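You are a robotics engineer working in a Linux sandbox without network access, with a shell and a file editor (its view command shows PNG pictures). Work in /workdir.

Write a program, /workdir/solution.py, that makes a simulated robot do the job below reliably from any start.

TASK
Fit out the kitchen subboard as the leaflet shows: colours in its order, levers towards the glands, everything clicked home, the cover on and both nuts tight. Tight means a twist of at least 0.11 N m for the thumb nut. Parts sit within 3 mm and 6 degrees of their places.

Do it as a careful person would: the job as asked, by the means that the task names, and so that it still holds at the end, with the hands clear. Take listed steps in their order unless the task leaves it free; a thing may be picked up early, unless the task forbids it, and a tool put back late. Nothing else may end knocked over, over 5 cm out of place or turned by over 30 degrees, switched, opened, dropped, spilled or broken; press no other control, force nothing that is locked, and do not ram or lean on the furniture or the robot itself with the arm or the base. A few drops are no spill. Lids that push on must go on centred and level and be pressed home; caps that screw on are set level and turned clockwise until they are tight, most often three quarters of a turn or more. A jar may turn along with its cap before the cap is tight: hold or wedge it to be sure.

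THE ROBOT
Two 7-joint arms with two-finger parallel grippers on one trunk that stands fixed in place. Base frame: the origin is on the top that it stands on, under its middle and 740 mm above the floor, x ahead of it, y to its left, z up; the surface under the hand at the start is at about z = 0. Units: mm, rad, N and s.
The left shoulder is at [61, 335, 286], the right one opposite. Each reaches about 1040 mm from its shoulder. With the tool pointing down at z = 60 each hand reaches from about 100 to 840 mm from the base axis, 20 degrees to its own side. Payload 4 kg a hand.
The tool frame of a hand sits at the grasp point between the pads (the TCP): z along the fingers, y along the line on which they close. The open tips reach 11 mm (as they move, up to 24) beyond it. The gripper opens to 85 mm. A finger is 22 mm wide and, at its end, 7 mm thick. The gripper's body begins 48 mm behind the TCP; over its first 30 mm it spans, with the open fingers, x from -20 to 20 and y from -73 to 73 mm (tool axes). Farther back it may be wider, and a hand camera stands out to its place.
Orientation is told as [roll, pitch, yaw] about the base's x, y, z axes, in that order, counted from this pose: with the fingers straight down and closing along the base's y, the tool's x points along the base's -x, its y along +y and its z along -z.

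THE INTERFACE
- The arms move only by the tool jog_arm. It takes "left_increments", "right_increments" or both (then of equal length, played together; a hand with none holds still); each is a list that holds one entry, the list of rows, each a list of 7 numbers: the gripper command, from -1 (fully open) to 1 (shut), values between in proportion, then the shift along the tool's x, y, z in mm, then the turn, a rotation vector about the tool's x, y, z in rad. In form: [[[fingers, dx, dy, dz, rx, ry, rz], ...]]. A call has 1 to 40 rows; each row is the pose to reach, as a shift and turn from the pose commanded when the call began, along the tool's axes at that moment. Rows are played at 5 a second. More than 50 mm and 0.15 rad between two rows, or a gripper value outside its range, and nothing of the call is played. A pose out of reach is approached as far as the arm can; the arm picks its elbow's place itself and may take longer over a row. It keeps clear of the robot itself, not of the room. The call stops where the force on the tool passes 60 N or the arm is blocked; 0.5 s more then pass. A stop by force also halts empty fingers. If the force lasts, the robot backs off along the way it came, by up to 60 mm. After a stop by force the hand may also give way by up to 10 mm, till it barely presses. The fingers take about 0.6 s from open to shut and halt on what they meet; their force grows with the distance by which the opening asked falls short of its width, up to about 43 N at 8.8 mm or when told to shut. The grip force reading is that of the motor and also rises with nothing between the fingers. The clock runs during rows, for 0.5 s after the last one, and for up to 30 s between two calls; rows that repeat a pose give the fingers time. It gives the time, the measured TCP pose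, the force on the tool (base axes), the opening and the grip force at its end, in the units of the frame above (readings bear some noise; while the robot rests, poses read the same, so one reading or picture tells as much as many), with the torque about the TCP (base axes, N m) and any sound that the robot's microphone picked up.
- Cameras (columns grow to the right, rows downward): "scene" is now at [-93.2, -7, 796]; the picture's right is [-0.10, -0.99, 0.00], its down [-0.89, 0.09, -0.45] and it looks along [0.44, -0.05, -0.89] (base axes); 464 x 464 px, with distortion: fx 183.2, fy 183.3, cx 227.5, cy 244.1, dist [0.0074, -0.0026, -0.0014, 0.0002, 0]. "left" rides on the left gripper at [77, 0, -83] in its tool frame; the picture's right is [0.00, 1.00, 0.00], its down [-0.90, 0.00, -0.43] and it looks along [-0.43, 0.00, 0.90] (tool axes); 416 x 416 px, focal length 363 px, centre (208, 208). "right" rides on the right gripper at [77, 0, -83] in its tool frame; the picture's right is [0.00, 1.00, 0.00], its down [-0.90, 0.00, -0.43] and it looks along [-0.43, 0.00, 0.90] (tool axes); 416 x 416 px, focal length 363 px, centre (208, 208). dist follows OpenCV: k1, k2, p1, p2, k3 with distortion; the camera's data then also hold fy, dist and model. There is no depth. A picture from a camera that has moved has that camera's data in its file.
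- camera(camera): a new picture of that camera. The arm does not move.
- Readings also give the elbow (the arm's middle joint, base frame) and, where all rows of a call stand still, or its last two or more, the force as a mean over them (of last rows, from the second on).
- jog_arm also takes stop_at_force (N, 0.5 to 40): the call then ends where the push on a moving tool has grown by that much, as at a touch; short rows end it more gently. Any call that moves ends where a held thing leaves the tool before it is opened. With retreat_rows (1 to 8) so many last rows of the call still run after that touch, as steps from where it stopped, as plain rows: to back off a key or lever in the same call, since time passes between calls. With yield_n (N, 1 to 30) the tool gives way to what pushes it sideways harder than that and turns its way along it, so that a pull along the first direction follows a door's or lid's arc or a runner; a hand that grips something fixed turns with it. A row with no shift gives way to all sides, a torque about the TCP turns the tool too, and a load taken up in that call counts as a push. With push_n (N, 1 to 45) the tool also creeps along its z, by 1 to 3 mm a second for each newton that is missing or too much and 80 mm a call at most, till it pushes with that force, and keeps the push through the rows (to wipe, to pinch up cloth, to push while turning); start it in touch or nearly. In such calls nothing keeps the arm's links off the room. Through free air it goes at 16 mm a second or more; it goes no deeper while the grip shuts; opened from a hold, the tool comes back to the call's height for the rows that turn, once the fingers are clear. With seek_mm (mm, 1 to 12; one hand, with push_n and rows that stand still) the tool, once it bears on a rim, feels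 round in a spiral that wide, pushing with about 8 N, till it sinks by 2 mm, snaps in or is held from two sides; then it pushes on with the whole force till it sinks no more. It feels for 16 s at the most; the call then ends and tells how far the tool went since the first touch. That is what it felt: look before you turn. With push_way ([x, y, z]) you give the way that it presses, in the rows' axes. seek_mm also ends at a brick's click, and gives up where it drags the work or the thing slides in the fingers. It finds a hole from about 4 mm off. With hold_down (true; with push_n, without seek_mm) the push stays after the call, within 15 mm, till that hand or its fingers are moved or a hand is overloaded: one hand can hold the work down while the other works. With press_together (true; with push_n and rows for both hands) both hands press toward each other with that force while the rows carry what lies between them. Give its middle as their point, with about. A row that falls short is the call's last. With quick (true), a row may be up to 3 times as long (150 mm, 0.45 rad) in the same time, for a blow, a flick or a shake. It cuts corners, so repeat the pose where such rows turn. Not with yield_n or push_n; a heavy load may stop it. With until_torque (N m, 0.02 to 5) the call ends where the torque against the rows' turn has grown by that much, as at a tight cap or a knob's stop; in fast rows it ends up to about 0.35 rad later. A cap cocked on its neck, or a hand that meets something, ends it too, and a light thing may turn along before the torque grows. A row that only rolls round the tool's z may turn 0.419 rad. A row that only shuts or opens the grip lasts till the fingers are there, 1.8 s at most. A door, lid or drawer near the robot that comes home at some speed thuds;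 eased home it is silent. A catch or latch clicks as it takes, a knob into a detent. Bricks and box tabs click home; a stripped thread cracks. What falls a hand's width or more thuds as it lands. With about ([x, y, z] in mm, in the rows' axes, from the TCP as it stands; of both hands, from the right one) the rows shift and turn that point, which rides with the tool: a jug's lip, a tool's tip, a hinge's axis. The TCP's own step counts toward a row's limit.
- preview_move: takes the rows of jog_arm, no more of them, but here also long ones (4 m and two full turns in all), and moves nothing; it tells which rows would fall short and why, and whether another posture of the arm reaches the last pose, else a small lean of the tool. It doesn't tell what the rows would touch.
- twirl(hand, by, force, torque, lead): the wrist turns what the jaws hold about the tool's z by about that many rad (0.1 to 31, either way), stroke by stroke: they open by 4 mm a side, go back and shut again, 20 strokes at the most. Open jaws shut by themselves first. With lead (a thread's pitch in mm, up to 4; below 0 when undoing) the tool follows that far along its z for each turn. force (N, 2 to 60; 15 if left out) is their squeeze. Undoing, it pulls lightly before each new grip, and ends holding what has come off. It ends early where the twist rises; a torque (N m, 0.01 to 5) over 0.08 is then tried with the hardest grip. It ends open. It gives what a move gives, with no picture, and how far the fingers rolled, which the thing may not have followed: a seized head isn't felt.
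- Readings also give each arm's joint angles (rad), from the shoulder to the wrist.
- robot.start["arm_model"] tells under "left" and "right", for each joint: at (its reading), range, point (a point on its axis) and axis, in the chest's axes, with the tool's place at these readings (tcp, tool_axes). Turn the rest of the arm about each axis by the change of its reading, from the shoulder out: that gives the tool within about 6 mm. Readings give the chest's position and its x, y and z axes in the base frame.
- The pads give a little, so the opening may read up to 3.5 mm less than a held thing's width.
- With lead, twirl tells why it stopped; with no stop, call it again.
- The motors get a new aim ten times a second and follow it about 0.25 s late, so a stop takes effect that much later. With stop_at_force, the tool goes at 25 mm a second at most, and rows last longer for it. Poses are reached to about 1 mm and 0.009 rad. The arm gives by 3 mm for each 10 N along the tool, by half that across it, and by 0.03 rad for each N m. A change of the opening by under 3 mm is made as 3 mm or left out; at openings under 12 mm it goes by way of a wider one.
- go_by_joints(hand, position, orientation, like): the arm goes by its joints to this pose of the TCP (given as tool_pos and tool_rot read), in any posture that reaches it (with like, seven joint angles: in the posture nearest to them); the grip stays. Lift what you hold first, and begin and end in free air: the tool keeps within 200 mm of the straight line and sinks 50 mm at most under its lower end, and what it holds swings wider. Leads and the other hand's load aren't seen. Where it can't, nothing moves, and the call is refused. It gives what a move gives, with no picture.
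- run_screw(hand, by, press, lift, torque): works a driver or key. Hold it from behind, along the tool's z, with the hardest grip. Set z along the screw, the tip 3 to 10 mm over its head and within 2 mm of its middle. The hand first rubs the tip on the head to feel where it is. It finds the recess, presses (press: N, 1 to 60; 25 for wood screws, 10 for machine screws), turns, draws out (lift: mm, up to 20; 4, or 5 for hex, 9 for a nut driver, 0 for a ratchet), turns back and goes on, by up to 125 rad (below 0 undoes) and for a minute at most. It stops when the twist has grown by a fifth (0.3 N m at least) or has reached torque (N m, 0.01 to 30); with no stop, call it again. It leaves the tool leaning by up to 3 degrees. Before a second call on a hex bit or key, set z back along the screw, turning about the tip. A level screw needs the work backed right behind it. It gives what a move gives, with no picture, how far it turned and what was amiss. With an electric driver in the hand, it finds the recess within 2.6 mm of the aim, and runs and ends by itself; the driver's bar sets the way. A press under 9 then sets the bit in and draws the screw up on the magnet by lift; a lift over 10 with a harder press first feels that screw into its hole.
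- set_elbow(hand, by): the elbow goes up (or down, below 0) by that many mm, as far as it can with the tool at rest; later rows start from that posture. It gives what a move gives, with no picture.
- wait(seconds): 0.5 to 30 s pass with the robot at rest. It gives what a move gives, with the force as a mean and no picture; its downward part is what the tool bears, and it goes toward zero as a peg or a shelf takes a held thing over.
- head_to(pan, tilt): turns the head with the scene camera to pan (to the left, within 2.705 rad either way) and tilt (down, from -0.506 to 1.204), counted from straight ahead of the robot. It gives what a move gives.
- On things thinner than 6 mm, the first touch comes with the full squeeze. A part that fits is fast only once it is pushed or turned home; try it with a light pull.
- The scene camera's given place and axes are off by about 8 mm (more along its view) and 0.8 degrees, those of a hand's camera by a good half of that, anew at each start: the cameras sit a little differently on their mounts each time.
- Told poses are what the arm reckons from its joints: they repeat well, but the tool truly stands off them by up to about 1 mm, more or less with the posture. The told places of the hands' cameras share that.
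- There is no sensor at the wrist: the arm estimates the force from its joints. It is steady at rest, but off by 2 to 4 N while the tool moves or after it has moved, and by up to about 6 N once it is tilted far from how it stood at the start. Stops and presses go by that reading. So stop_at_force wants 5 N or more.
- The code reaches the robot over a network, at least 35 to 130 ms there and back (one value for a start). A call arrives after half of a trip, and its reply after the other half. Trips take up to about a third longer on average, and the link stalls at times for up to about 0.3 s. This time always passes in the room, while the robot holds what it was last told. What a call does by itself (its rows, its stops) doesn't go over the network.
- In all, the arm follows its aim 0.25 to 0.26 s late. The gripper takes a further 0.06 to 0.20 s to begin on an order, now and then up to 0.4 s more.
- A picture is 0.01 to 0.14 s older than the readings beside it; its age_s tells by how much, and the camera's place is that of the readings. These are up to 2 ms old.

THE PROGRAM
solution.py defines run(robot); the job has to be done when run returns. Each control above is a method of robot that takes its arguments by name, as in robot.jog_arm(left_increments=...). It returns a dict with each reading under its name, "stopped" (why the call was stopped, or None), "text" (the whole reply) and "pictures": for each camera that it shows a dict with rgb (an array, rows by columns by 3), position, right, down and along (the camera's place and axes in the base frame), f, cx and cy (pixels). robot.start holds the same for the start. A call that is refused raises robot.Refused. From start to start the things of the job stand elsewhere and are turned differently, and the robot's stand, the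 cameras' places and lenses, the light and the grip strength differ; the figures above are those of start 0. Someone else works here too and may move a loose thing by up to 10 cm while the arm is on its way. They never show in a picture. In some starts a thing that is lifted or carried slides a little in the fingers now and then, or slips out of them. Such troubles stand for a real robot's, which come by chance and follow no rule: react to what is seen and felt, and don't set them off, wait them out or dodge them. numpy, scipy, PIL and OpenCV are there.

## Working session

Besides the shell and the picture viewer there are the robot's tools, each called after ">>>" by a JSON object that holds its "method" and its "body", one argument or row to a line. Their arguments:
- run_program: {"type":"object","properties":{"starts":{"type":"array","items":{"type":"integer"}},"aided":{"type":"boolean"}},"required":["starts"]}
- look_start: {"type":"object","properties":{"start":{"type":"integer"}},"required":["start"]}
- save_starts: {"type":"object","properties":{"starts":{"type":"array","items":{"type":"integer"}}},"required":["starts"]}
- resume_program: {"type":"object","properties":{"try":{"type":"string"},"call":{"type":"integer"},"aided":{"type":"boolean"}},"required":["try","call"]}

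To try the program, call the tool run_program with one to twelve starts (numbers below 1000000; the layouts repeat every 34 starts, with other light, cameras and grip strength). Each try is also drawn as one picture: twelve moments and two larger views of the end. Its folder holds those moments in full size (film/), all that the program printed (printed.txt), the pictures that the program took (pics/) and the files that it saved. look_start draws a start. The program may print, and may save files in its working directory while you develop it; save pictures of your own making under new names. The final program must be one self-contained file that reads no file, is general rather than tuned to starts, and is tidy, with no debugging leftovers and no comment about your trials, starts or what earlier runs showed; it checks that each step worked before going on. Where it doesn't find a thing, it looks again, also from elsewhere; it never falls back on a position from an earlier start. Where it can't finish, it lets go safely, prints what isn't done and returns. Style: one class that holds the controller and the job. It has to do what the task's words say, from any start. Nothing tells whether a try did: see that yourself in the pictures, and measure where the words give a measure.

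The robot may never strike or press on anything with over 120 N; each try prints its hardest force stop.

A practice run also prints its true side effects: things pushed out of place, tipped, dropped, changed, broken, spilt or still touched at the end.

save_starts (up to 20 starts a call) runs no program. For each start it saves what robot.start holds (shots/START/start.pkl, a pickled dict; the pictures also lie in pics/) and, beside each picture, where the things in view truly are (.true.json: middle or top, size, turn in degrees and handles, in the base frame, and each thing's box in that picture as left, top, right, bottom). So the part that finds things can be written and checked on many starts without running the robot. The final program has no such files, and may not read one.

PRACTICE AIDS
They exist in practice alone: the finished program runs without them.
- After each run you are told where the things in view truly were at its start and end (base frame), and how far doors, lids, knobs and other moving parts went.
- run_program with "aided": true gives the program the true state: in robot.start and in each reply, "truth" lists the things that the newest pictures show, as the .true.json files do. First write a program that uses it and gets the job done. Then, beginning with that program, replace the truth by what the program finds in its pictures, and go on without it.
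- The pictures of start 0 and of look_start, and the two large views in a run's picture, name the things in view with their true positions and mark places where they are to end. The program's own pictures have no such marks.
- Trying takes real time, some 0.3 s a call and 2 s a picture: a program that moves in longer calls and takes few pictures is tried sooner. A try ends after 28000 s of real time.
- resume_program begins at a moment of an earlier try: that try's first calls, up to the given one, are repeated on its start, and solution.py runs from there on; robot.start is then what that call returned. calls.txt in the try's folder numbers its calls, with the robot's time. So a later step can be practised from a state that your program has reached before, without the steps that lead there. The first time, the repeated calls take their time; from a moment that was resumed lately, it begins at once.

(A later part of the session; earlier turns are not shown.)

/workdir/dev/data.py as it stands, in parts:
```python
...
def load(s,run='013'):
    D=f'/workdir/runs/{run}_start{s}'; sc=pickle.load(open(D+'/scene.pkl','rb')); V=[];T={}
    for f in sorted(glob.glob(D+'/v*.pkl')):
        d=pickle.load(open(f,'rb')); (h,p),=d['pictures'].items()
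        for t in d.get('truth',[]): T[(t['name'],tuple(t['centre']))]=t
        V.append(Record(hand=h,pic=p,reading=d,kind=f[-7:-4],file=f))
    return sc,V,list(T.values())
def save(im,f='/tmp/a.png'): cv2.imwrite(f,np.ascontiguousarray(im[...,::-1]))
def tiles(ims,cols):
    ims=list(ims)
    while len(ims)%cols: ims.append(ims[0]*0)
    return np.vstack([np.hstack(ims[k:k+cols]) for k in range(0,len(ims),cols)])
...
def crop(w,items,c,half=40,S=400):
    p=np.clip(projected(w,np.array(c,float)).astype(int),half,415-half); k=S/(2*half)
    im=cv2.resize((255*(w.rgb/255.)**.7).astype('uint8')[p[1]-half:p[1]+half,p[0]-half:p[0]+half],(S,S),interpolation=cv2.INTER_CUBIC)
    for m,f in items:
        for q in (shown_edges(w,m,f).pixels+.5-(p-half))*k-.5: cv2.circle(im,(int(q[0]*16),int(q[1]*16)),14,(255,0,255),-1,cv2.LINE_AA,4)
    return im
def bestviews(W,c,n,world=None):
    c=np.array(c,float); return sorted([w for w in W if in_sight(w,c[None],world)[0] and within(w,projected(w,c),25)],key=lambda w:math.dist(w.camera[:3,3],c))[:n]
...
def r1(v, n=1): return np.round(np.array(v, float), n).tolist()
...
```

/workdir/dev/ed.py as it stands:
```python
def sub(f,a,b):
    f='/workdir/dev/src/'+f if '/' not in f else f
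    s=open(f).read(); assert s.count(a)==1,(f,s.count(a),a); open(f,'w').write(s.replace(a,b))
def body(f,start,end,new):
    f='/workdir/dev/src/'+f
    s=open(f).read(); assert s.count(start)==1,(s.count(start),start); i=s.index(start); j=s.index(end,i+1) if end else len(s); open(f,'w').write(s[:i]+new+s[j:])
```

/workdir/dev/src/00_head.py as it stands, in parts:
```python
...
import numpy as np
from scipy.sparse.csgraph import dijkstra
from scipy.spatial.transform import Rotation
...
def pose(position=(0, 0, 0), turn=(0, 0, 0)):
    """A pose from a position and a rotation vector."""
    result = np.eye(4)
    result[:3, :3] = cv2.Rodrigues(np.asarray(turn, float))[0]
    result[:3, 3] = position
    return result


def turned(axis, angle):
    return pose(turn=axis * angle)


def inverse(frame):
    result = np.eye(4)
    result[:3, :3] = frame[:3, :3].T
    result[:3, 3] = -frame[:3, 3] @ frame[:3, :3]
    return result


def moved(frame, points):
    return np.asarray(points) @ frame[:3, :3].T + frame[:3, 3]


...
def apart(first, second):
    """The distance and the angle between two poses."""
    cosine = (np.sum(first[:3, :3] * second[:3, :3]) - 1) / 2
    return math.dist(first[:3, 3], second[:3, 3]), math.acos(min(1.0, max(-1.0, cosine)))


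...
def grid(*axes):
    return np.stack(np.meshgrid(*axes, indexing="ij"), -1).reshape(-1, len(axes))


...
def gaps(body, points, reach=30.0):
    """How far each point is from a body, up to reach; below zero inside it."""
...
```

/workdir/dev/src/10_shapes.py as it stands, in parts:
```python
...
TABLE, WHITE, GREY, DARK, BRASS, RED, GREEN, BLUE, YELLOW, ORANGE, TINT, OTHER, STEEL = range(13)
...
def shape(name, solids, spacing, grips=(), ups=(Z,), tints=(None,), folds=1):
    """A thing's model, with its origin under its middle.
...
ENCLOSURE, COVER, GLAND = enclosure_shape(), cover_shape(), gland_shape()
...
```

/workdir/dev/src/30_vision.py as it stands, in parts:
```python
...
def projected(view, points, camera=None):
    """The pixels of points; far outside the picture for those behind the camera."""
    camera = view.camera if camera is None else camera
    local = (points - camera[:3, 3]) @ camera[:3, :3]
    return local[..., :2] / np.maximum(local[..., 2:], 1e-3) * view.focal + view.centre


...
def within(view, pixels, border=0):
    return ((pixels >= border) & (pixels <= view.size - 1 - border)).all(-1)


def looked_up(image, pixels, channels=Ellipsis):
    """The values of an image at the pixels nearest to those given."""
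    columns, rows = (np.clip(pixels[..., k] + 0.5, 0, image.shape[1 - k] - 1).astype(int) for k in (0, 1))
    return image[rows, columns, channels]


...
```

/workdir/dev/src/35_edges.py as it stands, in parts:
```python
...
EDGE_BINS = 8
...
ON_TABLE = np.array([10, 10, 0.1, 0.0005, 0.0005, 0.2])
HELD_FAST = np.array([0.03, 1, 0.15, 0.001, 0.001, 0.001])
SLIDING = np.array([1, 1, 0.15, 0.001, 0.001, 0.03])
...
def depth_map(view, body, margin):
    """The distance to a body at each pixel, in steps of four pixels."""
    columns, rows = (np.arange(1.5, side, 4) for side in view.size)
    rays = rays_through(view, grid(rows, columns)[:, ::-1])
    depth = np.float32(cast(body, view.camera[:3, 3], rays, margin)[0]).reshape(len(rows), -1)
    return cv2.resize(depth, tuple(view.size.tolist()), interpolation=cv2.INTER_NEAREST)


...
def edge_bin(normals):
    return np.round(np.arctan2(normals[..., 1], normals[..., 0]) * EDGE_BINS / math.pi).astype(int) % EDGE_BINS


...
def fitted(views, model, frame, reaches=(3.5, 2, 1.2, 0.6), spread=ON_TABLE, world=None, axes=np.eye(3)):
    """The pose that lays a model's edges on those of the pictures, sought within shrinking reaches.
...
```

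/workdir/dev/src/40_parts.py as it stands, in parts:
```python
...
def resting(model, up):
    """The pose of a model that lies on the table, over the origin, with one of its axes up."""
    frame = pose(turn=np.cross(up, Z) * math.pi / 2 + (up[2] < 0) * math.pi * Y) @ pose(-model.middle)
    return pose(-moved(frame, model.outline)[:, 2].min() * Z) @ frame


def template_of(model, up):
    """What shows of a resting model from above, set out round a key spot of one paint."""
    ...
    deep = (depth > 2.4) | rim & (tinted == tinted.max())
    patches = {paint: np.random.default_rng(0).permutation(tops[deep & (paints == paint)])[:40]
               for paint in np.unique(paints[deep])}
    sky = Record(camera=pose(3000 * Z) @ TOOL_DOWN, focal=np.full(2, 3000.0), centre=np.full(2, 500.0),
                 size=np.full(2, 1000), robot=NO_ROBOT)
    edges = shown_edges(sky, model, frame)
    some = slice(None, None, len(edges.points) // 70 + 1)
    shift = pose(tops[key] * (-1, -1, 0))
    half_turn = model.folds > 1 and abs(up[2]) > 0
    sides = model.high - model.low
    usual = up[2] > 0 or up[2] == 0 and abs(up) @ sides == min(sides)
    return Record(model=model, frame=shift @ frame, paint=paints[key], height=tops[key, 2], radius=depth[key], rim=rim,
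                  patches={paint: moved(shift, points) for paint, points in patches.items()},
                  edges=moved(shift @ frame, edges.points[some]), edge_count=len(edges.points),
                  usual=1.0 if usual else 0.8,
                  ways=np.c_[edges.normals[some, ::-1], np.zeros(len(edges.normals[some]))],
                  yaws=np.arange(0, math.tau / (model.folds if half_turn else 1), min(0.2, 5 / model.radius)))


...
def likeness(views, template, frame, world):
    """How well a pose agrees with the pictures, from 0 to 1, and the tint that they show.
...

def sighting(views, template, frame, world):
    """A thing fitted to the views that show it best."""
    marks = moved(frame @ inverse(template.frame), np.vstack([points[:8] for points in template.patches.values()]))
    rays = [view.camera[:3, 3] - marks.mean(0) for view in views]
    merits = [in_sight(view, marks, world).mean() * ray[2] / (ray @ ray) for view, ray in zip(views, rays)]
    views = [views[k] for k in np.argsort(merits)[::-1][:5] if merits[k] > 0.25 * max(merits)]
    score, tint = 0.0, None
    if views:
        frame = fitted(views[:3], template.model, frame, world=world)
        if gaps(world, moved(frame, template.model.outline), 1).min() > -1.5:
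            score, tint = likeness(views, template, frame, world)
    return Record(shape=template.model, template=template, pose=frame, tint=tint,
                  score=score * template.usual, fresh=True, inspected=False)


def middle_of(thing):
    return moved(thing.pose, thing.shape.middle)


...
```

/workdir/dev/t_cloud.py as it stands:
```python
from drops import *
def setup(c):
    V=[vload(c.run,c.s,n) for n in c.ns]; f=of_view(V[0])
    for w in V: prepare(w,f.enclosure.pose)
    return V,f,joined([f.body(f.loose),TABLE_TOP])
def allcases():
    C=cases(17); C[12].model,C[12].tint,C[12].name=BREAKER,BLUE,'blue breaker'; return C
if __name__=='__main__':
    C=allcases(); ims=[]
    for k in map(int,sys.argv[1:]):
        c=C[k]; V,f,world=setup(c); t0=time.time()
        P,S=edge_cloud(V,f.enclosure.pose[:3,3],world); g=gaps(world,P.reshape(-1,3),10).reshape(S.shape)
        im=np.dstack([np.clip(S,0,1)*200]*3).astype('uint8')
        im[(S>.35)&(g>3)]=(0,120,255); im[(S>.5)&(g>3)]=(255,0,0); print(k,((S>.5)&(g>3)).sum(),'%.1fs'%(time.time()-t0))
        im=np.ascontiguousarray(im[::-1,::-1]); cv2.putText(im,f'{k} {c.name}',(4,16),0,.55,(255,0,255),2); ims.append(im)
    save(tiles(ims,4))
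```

View /tmp/a.png

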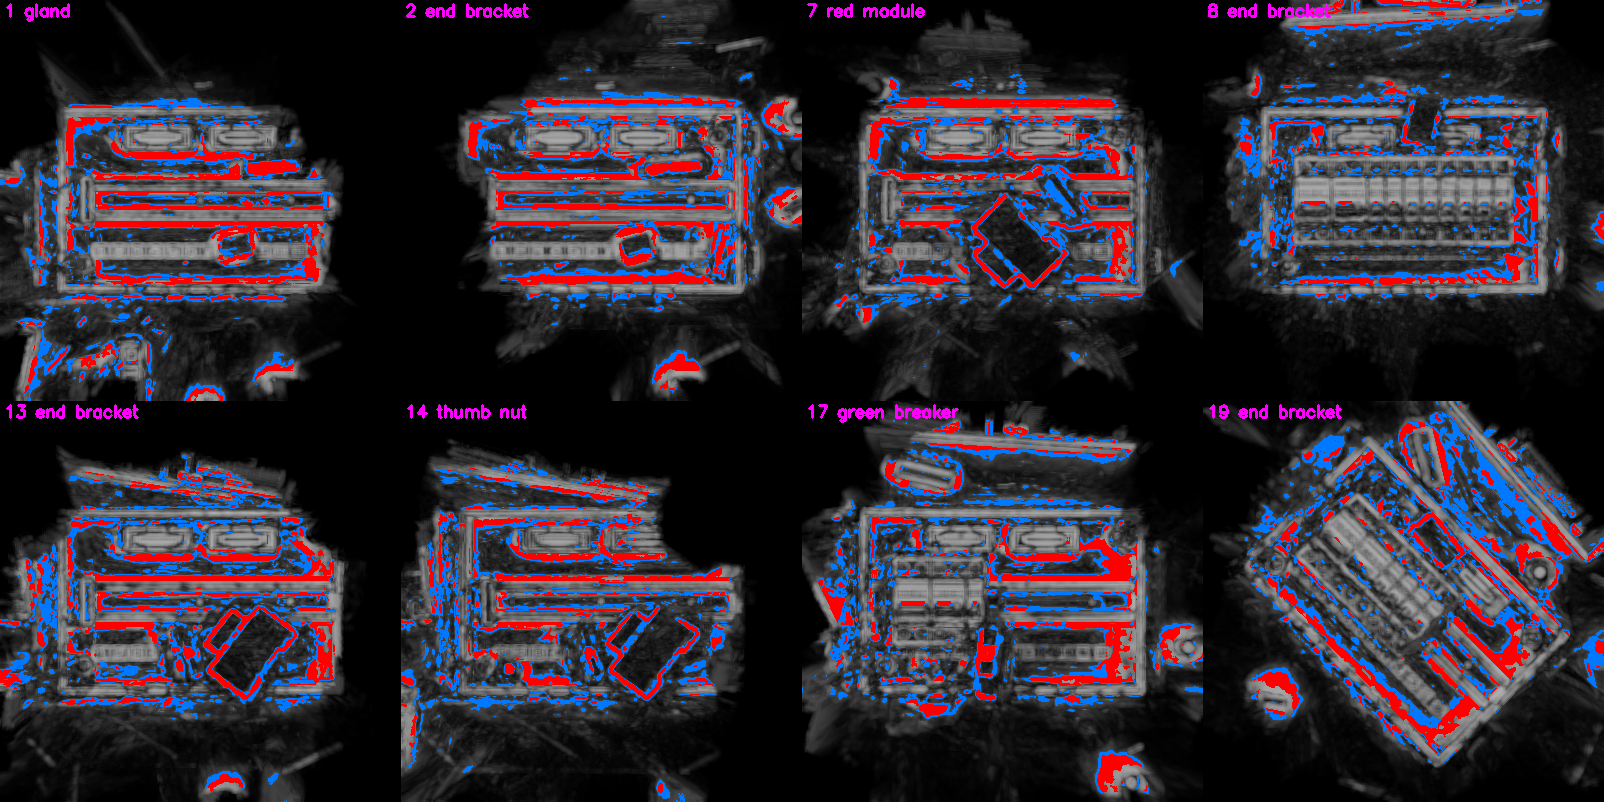

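```bash
cd /workdir/dev; python3 - <<'E'
from ed import *
sub('40_parts.py','''    frame = pose(turn=np.cross(up, Z) * math.pi / 2 + (up[2] < 0) * math.pi * Y) @ pose(-model.middle)
''','''    axis = np.cross(up, Z) + 1e-9 * Y
    frame = turned(axis / np.linalg.norm(axis), math.acos(up[2])) @ pose(-model.middle)
''')
sub('40_parts.py','half_turn = model.folds > 1 and abs(up[2]) > 0','half_turn = model.folds > 1 and abs(up[2]) == 1')
sub('40_parts.py','''    usual = up[2] > 0 or up[2] == 0''','''    usual = up[2] == 1 or up[2] == 0''')
sub('40_parts.py','''def sighting(views, template, frame, world):''','''def sighting(views, template, frame, world):''')
E
cat > src/42_strays.py <<'E'
CELL, CELLS, LAYERS = 3, 134, 44


def from_above(view, corner, paints, world):
    """A view laid flat on the table, a pixel to the mm.

    For each pixel: its sharp edge as a vector of twice the angle, how well it agrees with a plain face
    of one of some paints, and how high its ray meets a known body.
    """
    steps = np.arange(-200, CELL * CELLS + 200)
    points = corner + grid(steps, steps, [0]).reshape(len(steps), len(steps), 3)
    pixels = np.float32(projected(view, points))
    depth = looked_up(np.minimum(view.robot, depth_map(view, world, -1)), pixels)
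    known = view.camera[2, 3] * (1 - depth / np.linalg.norm(points - view.camera[:3, 3], axis=2))
    image = cv2.GaussianBlur(cv2.remap(view.colours, pixels, None, cv2.INTER_CUBIC), (0, 0), 0.6)
    dx, dy = (cv2.Sobel(image, cv2.CV_32F, k, 1 - k, scale=1 / 8) / (image[..., :1] + 30) for k in (0, 1))
    edges = ((dx + 1j * dy) ** 2).sum(2)
    strength = np.sqrt(abs(edges))
    sharp = np.clip((strength - cv2.morphologyEx(strength, cv2.MORPH_OPEN, np.ones((4, 4)))) / 0.035 - 0.15, 0, 1)
    edges *= sharp / (abs(edges) + 1e-9)
    plain = looked_up(np.max([view.chances[paint] for paint in paints], 0), pixels) * (1 - cv2.blur(sharp, (3, 3)))
    return np.float32(np.dstack([edges.real, edges.imag, plain, np.where(within(view, pixels, 2), known, 1000)]))


def volumes_of(views, corner, paints, world):
    """For each cell of a box on the table, how well the views agree on an edge of each direction, then on
    a plain face of one of some paints, and last whether the cell is free; from 0 to 6."""
    flats, layers = [from_above(view, corner, paints, world) for view in views], []
    turns = np.exp(-1j * math.tau * np.arange(EDGE_BINS) / EDGE_BINS)
    for level in np.arange(0, CELL * LAYERS, CELL / 2):
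        total, count = 0, 0.3
        for view, flat in zip(views, flats):
            scale = view.camera[2, 3] / max(view.camera[2, 3] - level, 1)
            shift = (1 - scale) * (view.camera[1::-1, 3] - corner[1::-1]) + 200
            layer = cv2.warpAffine(flat, np.c_[scale * np.eye(2), shift], (CELL * CELLS,) * 2,
                                   flags=cv2.WARP_INVERSE_MAP | cv2.INTER_LINEAR, borderValue=(0, 0, 0, 1000))
            seen = layer[..., 3:] < level + 4
            total, count = total + layer[..., :3] * seen, count + seen
        mean = np.float32(total / np.maximum(count, 2.5))
        channels = [mean[..., :2] @ np.float32([turn.real, -turn.imag]) / 0.45 - 0.6 for turn in turns]
        layers.append([cv2.dilate(channel, np.ones((5, 5)))[::CELL, ::CELL] for channel in channels]
                      + [1.5 * mean[::CELL, ::CELL, 2] ** 2])
    volumes = maximum_filter1d(np.array(layers), 5, 0)[::2].transpose(1, 2, 3, 0)
    cells = corner + CELL * grid(np.arange(CELLS), np.arange(CELLS), np.arange(LAYERS))
    room = np.concatenate([gaps(world, some, 5) for some in np.array_split(cells, 40)])
    volumes = np.vstack([volumes.reshape(len(volumes), -1) * np.where(room > 3.5, 1, 0.3 * (room > -2)), room > -2])
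    return np.uint8(6 * np.clip(volumes, 0, 1) + 0.5)


def leaning_ups(model):
    """The directions in a model that may point up when it lies askew."""
    slopes = np.tan(np.arange(-4, 5) * min(math.pi / 16, 11 / model.radius))
    fan = grid(slopes, [0] if model.folds > 2 else slopes, [1])
    faces = [(0, 1)] if model is COVER else [(0, 1), (0, -1), (1, 1)] + [(2, 1)] * (model.folds < 3)
    faces += [(1, -1), (2, -1)] * (model.folds == 1)
    if model.folds > 2:
        return [np.array([math.sin(angle), 0, math.cos(angle)]) for angle in np.linspace(0, math.pi, 13)]
    return [side * np.roll(up, turn) / np.linalg.norm(up) for turn, side in faces for up in fan
            if turn or model.folds == 1 or tuple(up[:2]) >= (0, 0)]


def stray_guesses(views, middle, model, tint, world):
    """Scores and poses of any tilt and height at which a model matches some views near a place, best first."""
    corner = (middle - CELL * CELLS / 2) * (1, 1, 0)
    paints = {WHITE} if model.radius > 50 else {tint if paint == TINT else paint for paint in model.body.paints}
    volumes = volumes_of(views, corner, paints - {OTHER, STEEL}, world)
    strides, guesses = np.array([CELLS * LAYERS, LAYERS, 1]), []
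    margin = math.ceil(2 * model.radius / CELL + 1) * strides.sum()
    volumes, size = np.pad(volumes, ((0, 0), (margin, margin))), volumes.shape[1]
    for up in leaning_ups(model):
        template = template_of(model, up)
        some = np.linspace(0, len(template.edges) - 1, 28).astype(int)
        faces = np.resize(max(template.patches.values(), key=len, default=template.edges), (8, 3))
        outline = moved(template.frame, 0.9 * (model.outline - model.middle) + model.middle)
        feet = outline[(outline @ grid((-1, 1), (-1, 1), [-2]).T).argmax(0)]
        points = np.vstack([template.edges[some], faces, feet])
        levels = np.tile(np.arange(LAYERS) * CELL < CELL * LAYERS - points[:, 2].max(), CELLS ** 2)
        for yaw in template.yaws:
            turn = turned(Z, yaw)
            bins = edge_bin(moved(turn, template.ways[some])[:, 1::-1] * (-1, 1))
            scores = np.zeros(size, np.uint8)
            for channel, start in zip([*bins, *[-2] * 8, *[-1] * 4], np.int64(moved(turn, points) / CELL + 1000.5) @ strides):
                start += margin - 1000 * strides.sum()
                scores += volumes[channel, start:start + size]
            scores *= levels
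            best = scores.argmax()
            place = corner + CELL * np.array(np.unravel_index(best, (CELLS, CELLS, LAYERS)))
            guesses.append((scores[best] / 240, pose(place) @ turn @ template.frame))
    return sorted(guesses, key=lambda guess: -guess[0])


E
sed -i 's/^from scipy.sparse.csgraph/from scipy.ndimage import maximum_filter1d\nfrom scipy.sparse.csgraph/' src/00_head.py
cat > t_stray.py <<'E'
from t_cloud import *
C=allcases()
for k in map(int,sys.argv[1:]):
    c=C[k]; V,f,world=setup(c); t0=time.time()
    G=stray_guesses(V,(f.enclosure.pose[:3,3]+c.place)/2,c.model,c.tint,world)
    pickle.dump(G[:3000],open(f'/tmp/g{k}.pk','wb')); E=inverse(c.enc)
    P=np.array([moved(E@g,c.model.middle) for _,g in G]); out=[];seen=[]
    for i,p in enumerate(P[:3000]):
        if all(math.dist(p,q)>20 for q in seen): seen.append(p); out.append(f'#{i} {G[i][0]:.2f} {np.int32(p).tolist()}')
    print(k,c.name,len(G),'%.0fs'%(time.time()-t0),'truth',c.truth and np.int32(moved(E,c.truth['centre'])).tolist(),*out[:4],flush=True)
E
export OMP_NUM_THREADS=1; python3 t_stray.py 0 1 2 3 5 6 7 8 9 10 11 >/tmp/r1.txt 2>&1 & python3 t_stray.py 4 12 13 14 15 16 17 18 19 20 > /tmp/r2.txt 2>&1; wait; cat /tmp/r1.txt /tmp/r2.txt
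```

```text
0 blue bar 9478 16s truth [72, 32, 14] #0 0.75 [70, 28, 19] #58 0.68 [47, 40, 36] #93 0.66 [-36, 191, 20] #129 0.65 [-34, 55, 42]
1 gland 7776 15s truth [36, -44, 9] #0 0.97 [36, -45, 10] #124 0.78 [62, 30, 25] #158 0.76 [-121, 25, 88] #192 0.74 [88, -12, 94]
2 end bracket 9720 16s truth [123, -49, 20] #0 0.91 [124, -51, 19] #3 0.80 [-37, 77, 16] #8 0.78 [8, 77, 30] #11 0.77 [64, 27, 33]
3 thumb nut 358 5s truth None #0 0.73 [36, -45, 10] #6 0.71 [59, 27, 24] #28 0.67 [-155, -146, 12] #62 0.64 [-135, 4, 15]
5 green bar 9478 15s truth None #0 0.96 [63, 4, 13] #263 0.71 [48, 164, 63] #305 0.70 [52, 166, 42] #532 0.66 [30, 165, 39]
6 thumb nut 358 5s truth None #0 0.76 [-151, -114, 11] #1 0.75 [-89, -191, 12] #9 0.70 [63, 47, 114] #11 0.70 [-126, 109, 14]
7 red module 36936 49s truth [6, -48, 25] #0 0.87 [7, -49, 23] #22 0.71 [24, -32, 23] #67 0.62 [5, -29, 24] #106 0.59 [-32, 52, 31]
8 end bracket 9720 16s truth [20, 80, 32] #0 0.85 [22, 80, 30] #4 0.82 [37, 189, 20] #7 0.78 [123, -10, 36] #9 0.78 [-124, -14, 31]
9 gland 7776 15s truth None #0 0.75 [45, 55, 35] #1 0.73 [-11, -102, 9] #3 0.73 [-80, 0, 91] #7 0.73 [119, -15, 47]
10 cover 8586 15s truth [-1, 4, 66] #0 0.82 [0, 3, 64] #117 0.58 [-34, 5, 61] #146 0.57 [23, 3, 64] #175 0.55 [-17, 5, 73]
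11 green bar 9478 15s truth None #0 0.97 [72, -42, 11] #356 0.71 [40, 93, 25] #373 0.70 [-44, 70, 51] #425 0.69 [25, 78, 46]
4 green breaker 35478 47s truth [-108, -154, 8] #0 0.74 [-108, -155, 8] #8 0.64 [-2, 53, 91] #9 0.62 [43, 64, 64] #12 0.62 [-23, 52, 43]
12 blue breaker 35478 45s truth None #0 0.88 [42, -42, 31] #45 0.69 [-27, 83, 88] #57 0.68 [29, 131, 64] #58 0.68 [-8, 61, 62]
13 end bracket 9720 17s truth [-11, -50, 20] #0 0.89 [-12, -51, 19] #1 0.80 [51, 114, 37] #18 0.76 [34, 124, 51] #19 0.76 [20, 118, 30]
14 thumb nut 358 5s truth None #0 0.88 [-92, -66, 13] #136 0.69 [-96, 129, 30] #147 0.68 [29, 75, 33] #157 0.68 [-180, 21, 102]
15 blue bar 9478 17s truth None #0 0.91 [-77, 131, 8] #78 0.75 [-78, 173, 69] #91 0.74 [84, 175, 28] #93 0.74 [64, 178, 28]
16 gland 7776 14s truth [-65, -98, 9] #0 0.82 [-65, -99, 12] #11 0.74 [-39, 54, 35] #12 0.74 [47, 107, 95] #19 0.73 [-131, -23, 28]
17 green breaker 35478 45s truth [-10, -68, 50] #0 0.73 [-72, 167, 38] #2 0.73 [-16, -70, 51] #18 0.68 [-78, 146, 66] #24 0.68 [-64, 148, 50]
18 green bar 9478 14s truth None #0 0.86 [-75, 53, 27] #4 0.76 [-53, 54, 47] #10 0.73 [-86, 116, 12] #18 0.71 [-77, 9, 87]
19 end bracket 9720 15s truth [-18, 62, 26] #0 0.90 [-17, 64, 22] #51 0.78 [42, 76, 19] #57 0.78 [11, 175, 26] #58 0.78 [-44, 7, 95]
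20 blue breaker 35478 49s truth [42, -134, 21] #0 0.87 [41, -133, 20] #33 0.68 [-10, 12, 73] #46 0.66 [-21, 33, 75] #52 0.65 [3, 34, 77]
```

```bash
cd /workdir/dev; cat >> src/42_strays.py <<'E'
def stray_in(views, guesses, model, world):
    """The thing that one of some guesses leads to when it is fitted to the views."""
    def distinct(frame, other):
        return (math.dist(moved(frame, model.middle), moved(other, model.middle)) > 12
                or min(apart(frame @ turn, other)[1] for turn in model.symmetries) > 0.35)

    tried, things = [], []
    for promise, frame in guesses[:1500]:
        if len(tried) < 60 and all(distinct(frame, other) for other in tried):
            tried.append(frame)
            frame = fitted(views, model, frame, (5, 3.5, 2.5, 1.5, 1), TUMBLED, world)
            gap = gaps(world, moved(frame, np.vstack([model.edges[0], model.body.centres])), 12).min()
            template = template_of(model, frame[2, :3])
            score, tint = likeness(views, template, frame, world)
            things.append(Record(shape=model, tint=tint, template=template, pose=frame, inspected=True, stray=True,
                                 score=score * promise * math.exp(-(max(abs(gap) - 1.5, 0) / 3) ** 2), raw=(score,promise,gap)))
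    return sorted(things, key=lambda thing: -thing.score)


E
python3 - <<'E'
from ed import *
sub('35_edges.py','HELD_FAST =','TUMBLED = np.array([10, 10, 10, 0.2, 0.2, 0.2])\nHELD_FAST =')
E
cat > t_stray2.py <<'E'
from t_cloud import *
C=allcases()
for k in map(int,sys.argv[1:]):
    c=C[k]; V,f,world=setup(c); t0=time.time(); G=pickle.load(open(f'/tmp/g{k}.pk','rb')); E=inverse(c.enc)
    T=stray_in(V,G,c.model,world); seen=[]; out=[]
    for t in T:
        p=moved(E,middle_of(t))
        if all(math.dist(p,q)>20 for q in seen): seen.append(p); out.append(f'| {t.score:.2f} {r1(t.raw,2)} {np.int32(np.round(p)).tolist()} tilt{math.degrees(math.acos(t.pose[2,2])):.0f}')
    print(k,c.name,'%.0fs'%(time.time()-t0),c.truth and (np.int32(np.round(moved(E,c.truth['centre']))).tolist(),c.truth['tilt']),*out[:2],flush=True)
    pickle.dump(T[0].pose,open(f'/tmp/p{k}.pk','wb'))
    save(crop(bestviews(V,middle_of(T[0]),1)[0],[(c.model,T[0].pose)],middle_of(T[0]),min(200,int(c.model.radius*1.3+25)),220),f'/tmp/s{k:02d}.png')
E
export OMP_NUM_THREADS=1; python3 t_stray2.py 0 1 2 3 4 5 6 7 8 9 10 >/tmp/r1.txt 2>&1 & python3 t_stray2.py 11 12 13 14 15 16 17 18 19 20 > /tmp/r2.txt 2>&1; wait; cat /tmp/r1.txt /tmp/r2.txt; python3 -c "
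from data import *
save(tiles([cv2.imread(f)[...,::-1] for f in sorted(glob.glob('/tmp/s[0-9][0-9].png'))],7))"
```

```text
0 blue bar 8s ([73, 32, 15], 0) | 0.39 [0.53, 0.75, -0.66] [72, 33, 14] tilt0 | 0.02 [0.04, 0.62, -1.99] [59, 32, 29] tilt46
1 gland 8s ([37, -45, 10], 90) | 0.45 [0.47, 0.95, -1.37] [36, -44, 9] tilt91 | 0.07 [0.1, 0.71, 0.16] [69, 29, 19] tilt29
2 end bracket 5s ([124, -50, 21], 180) | 0.19 [0.21, 0.91, -1.57] [124, -49, 16] tilt0 | 0.16 [0.23, 0.71, -0.14] [106, 1, 13] tilt87
3 thumb nut 5s None | 0.31 [0.46, 0.67, -0.79] [-158, -146, 12] tilt92 | 0.12 [0.17, 0.73, -2.02] [38, -44, 9] tilt40
4 green breaker 12s ([-108, -154, 9], 90) | 0.15 [0.56, 0.74, -4.52] [-109, -155, 8] tilt90 | 0.11 [0.2, 0.59, 2.04] [54, 66, 67] tilt134
5 green bar 7s None | 0.58 [0.65, 0.89, -0.3] [60, 3, 18] tilt89 | 0.02 [0.04, 0.7, -1.74] [42, 172, 57] tilt89
6 thumb nut 4s None | 0.33 [0.44, 0.74, -1.14] [-151, -115, 12] tilt92 | 0.13 [0.17, 0.75, -0.05] [-88, -192, 12] tilt89
7 red module 14s ([7, -48, 26], 95) | 0.47 [0.55, 0.85, -0.64] [7, -48, 25] tilt95 | 0.13 [0.19, 0.68, -0.49] [26, -29, 27] tilt86
8 end bracket 4s ([21, 81, 33], 87) | 0.26 [0.3, 0.85, -0.59] [21, 81, 33] tilt86 | 0.17 [0.2, 0.82, -1.73] [33, 191, 21] tilt10
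9 gland 7s None | 0.25 [0.34, 0.72, 0.77] [-13, -104, 11] tilt175 | 0.15 [0.22, 0.7, -0.72] [-9, 64, 32] tilt56
10 cover 29s ([-1, 5, 67], 3) | 0.40 [0.49, 0.82, 0.1] [-1, 5, 67] tilt3 | 0.08 [0.16, 0.5, -1.63] [50, 55, 65] tilt2
11 green bar 8s None | 0.61 [0.65, 0.93, 0.05] [72, -42, 11] tilt89 | 0.02 [0.03, 0.69, 1.23] [25, 78, 45] tilt106
12 blue breaker 11s None | 0.43 [0.49, 0.88, 0.32] [41, -44, 30] tilt97 | 0.09 [0.14, 0.68, -1.81] [33, 126, 46] tilt136
13 end bracket 4s ([-12, -51, 21], 0) | 0.24 [0.27, 0.89, 0.82] [-12, -51, 22] tilt0 | 0.19 [0.27, 0.73, -1.81] [42, 130, 27] tilt88
14 thumb nut 6s None | 0.42 [0.48, 0.88, -0.27] [-93, -68, 12] tilt2 | 0.13 [0.2, 0.64, -1.47] [-132, -8, 22] tilt83
15 blue bar 7s None | 0.55 [0.65, 0.85, -0.25] [-78, 131, 7] tilt90 | 0.06 [0.11, 0.74, -3.26] [82, 178, 25] tilt96
16 gland 6s ([-66, -98, 10], 0) | 0.56 [0.69, 0.82, 0.01] [-67, -99, 10] tilt0 | 0.18 [0.26, 0.69, 0.54] [-124, 5, 45] tilt35
17 green breaker 9s ([-11, -68, 51], 84) | 0.29 [0.41, 0.72, -0.29] [-11, -69, 50] tilt84 | 0.08 [0.13, 0.62, -1.85] [-8, -47, 47] tilt101
18 green bar 8s None | 0.22 [0.28, 0.86, -2.4] [-77, 55, 29] tilt97 | 0.04 [0.06, 0.65, -1.7] [-54, 52, 53] tilt152
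19 end bracket 5s ([-19, 63, 27], 90) | 0.20 [0.24, 0.83, -0.72] [-19, 63, 26] tilt91 | 0.12 [0.16, 0.73, -1.74] [20, 179, 31] tilt165
20 blue breaker 14s ([42, -134, 22], 106) | 0.41 [0.51, 0.8, -1.05] [42, -134, 21] tilt106 | 0.06 [0.09, 0.62, -1.45] [29, -113, 24] tilt88
```

View /tmp/a.png

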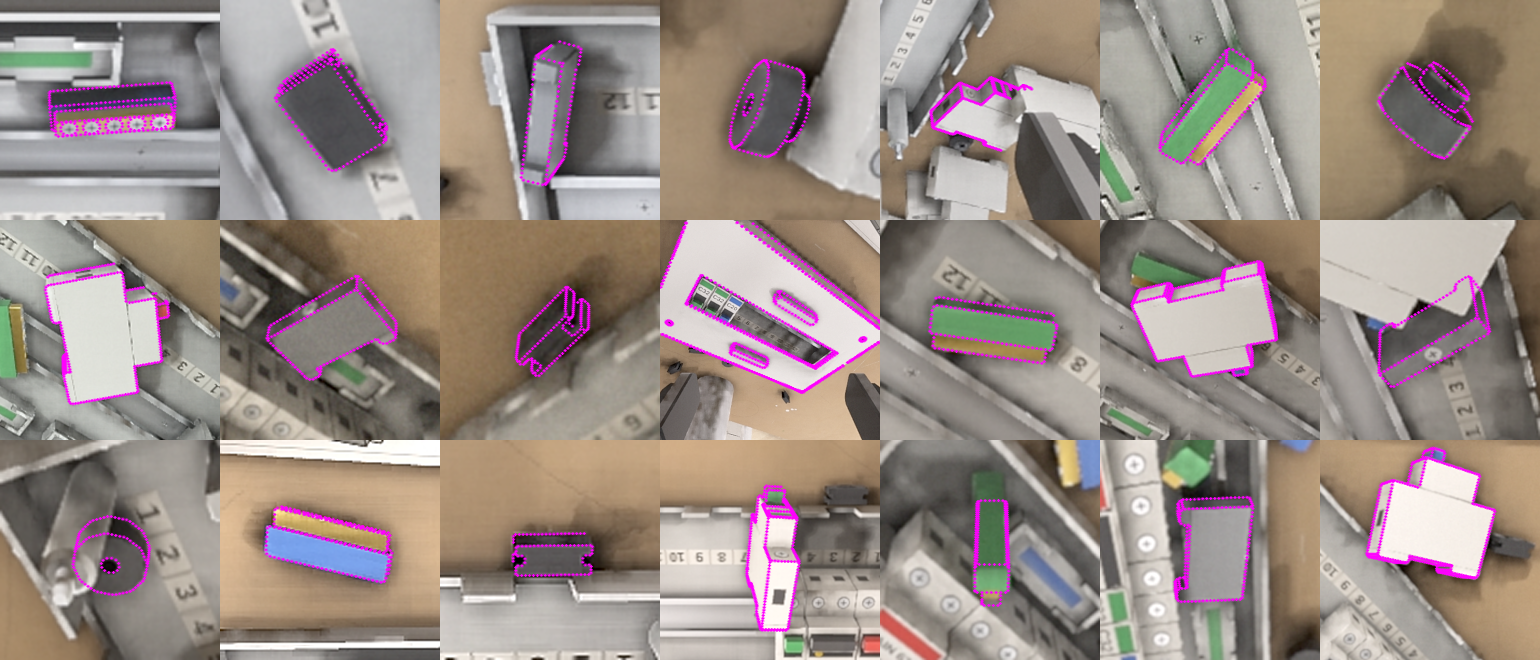

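```bash
cd /workdir; wc -l dev/src/*.py; cat build.sh
```

```text
   205 dev/src/00_head.py
   126 dev/src/10_shapes.py
    92 dev/src/20_robot.py
   107 dev/src/30_vision.py
   227 dev/src/35_edges.py
   250 dev/src/40_parts.py
   110 dev/src/42_strays.py
   121 dev/src/45_grasps.py
   754 dev/src/50_job.py
  1992 total
#!/bin/bash
# usage: build.sh [until_step] [resume_state] [patch]
cd /workdir; cat dev/src/*.py dev/tail.py > solution.py
printf 'UNTIL = %s\nRESUME = "%s"\nPATCH = """%s"""\n' "${1:-0}" "${2:+/workdir/$2}" "$3" >> solution.py
python3 -c "import ast;ast.parse(open('/workdir/solution.py').read())"
```

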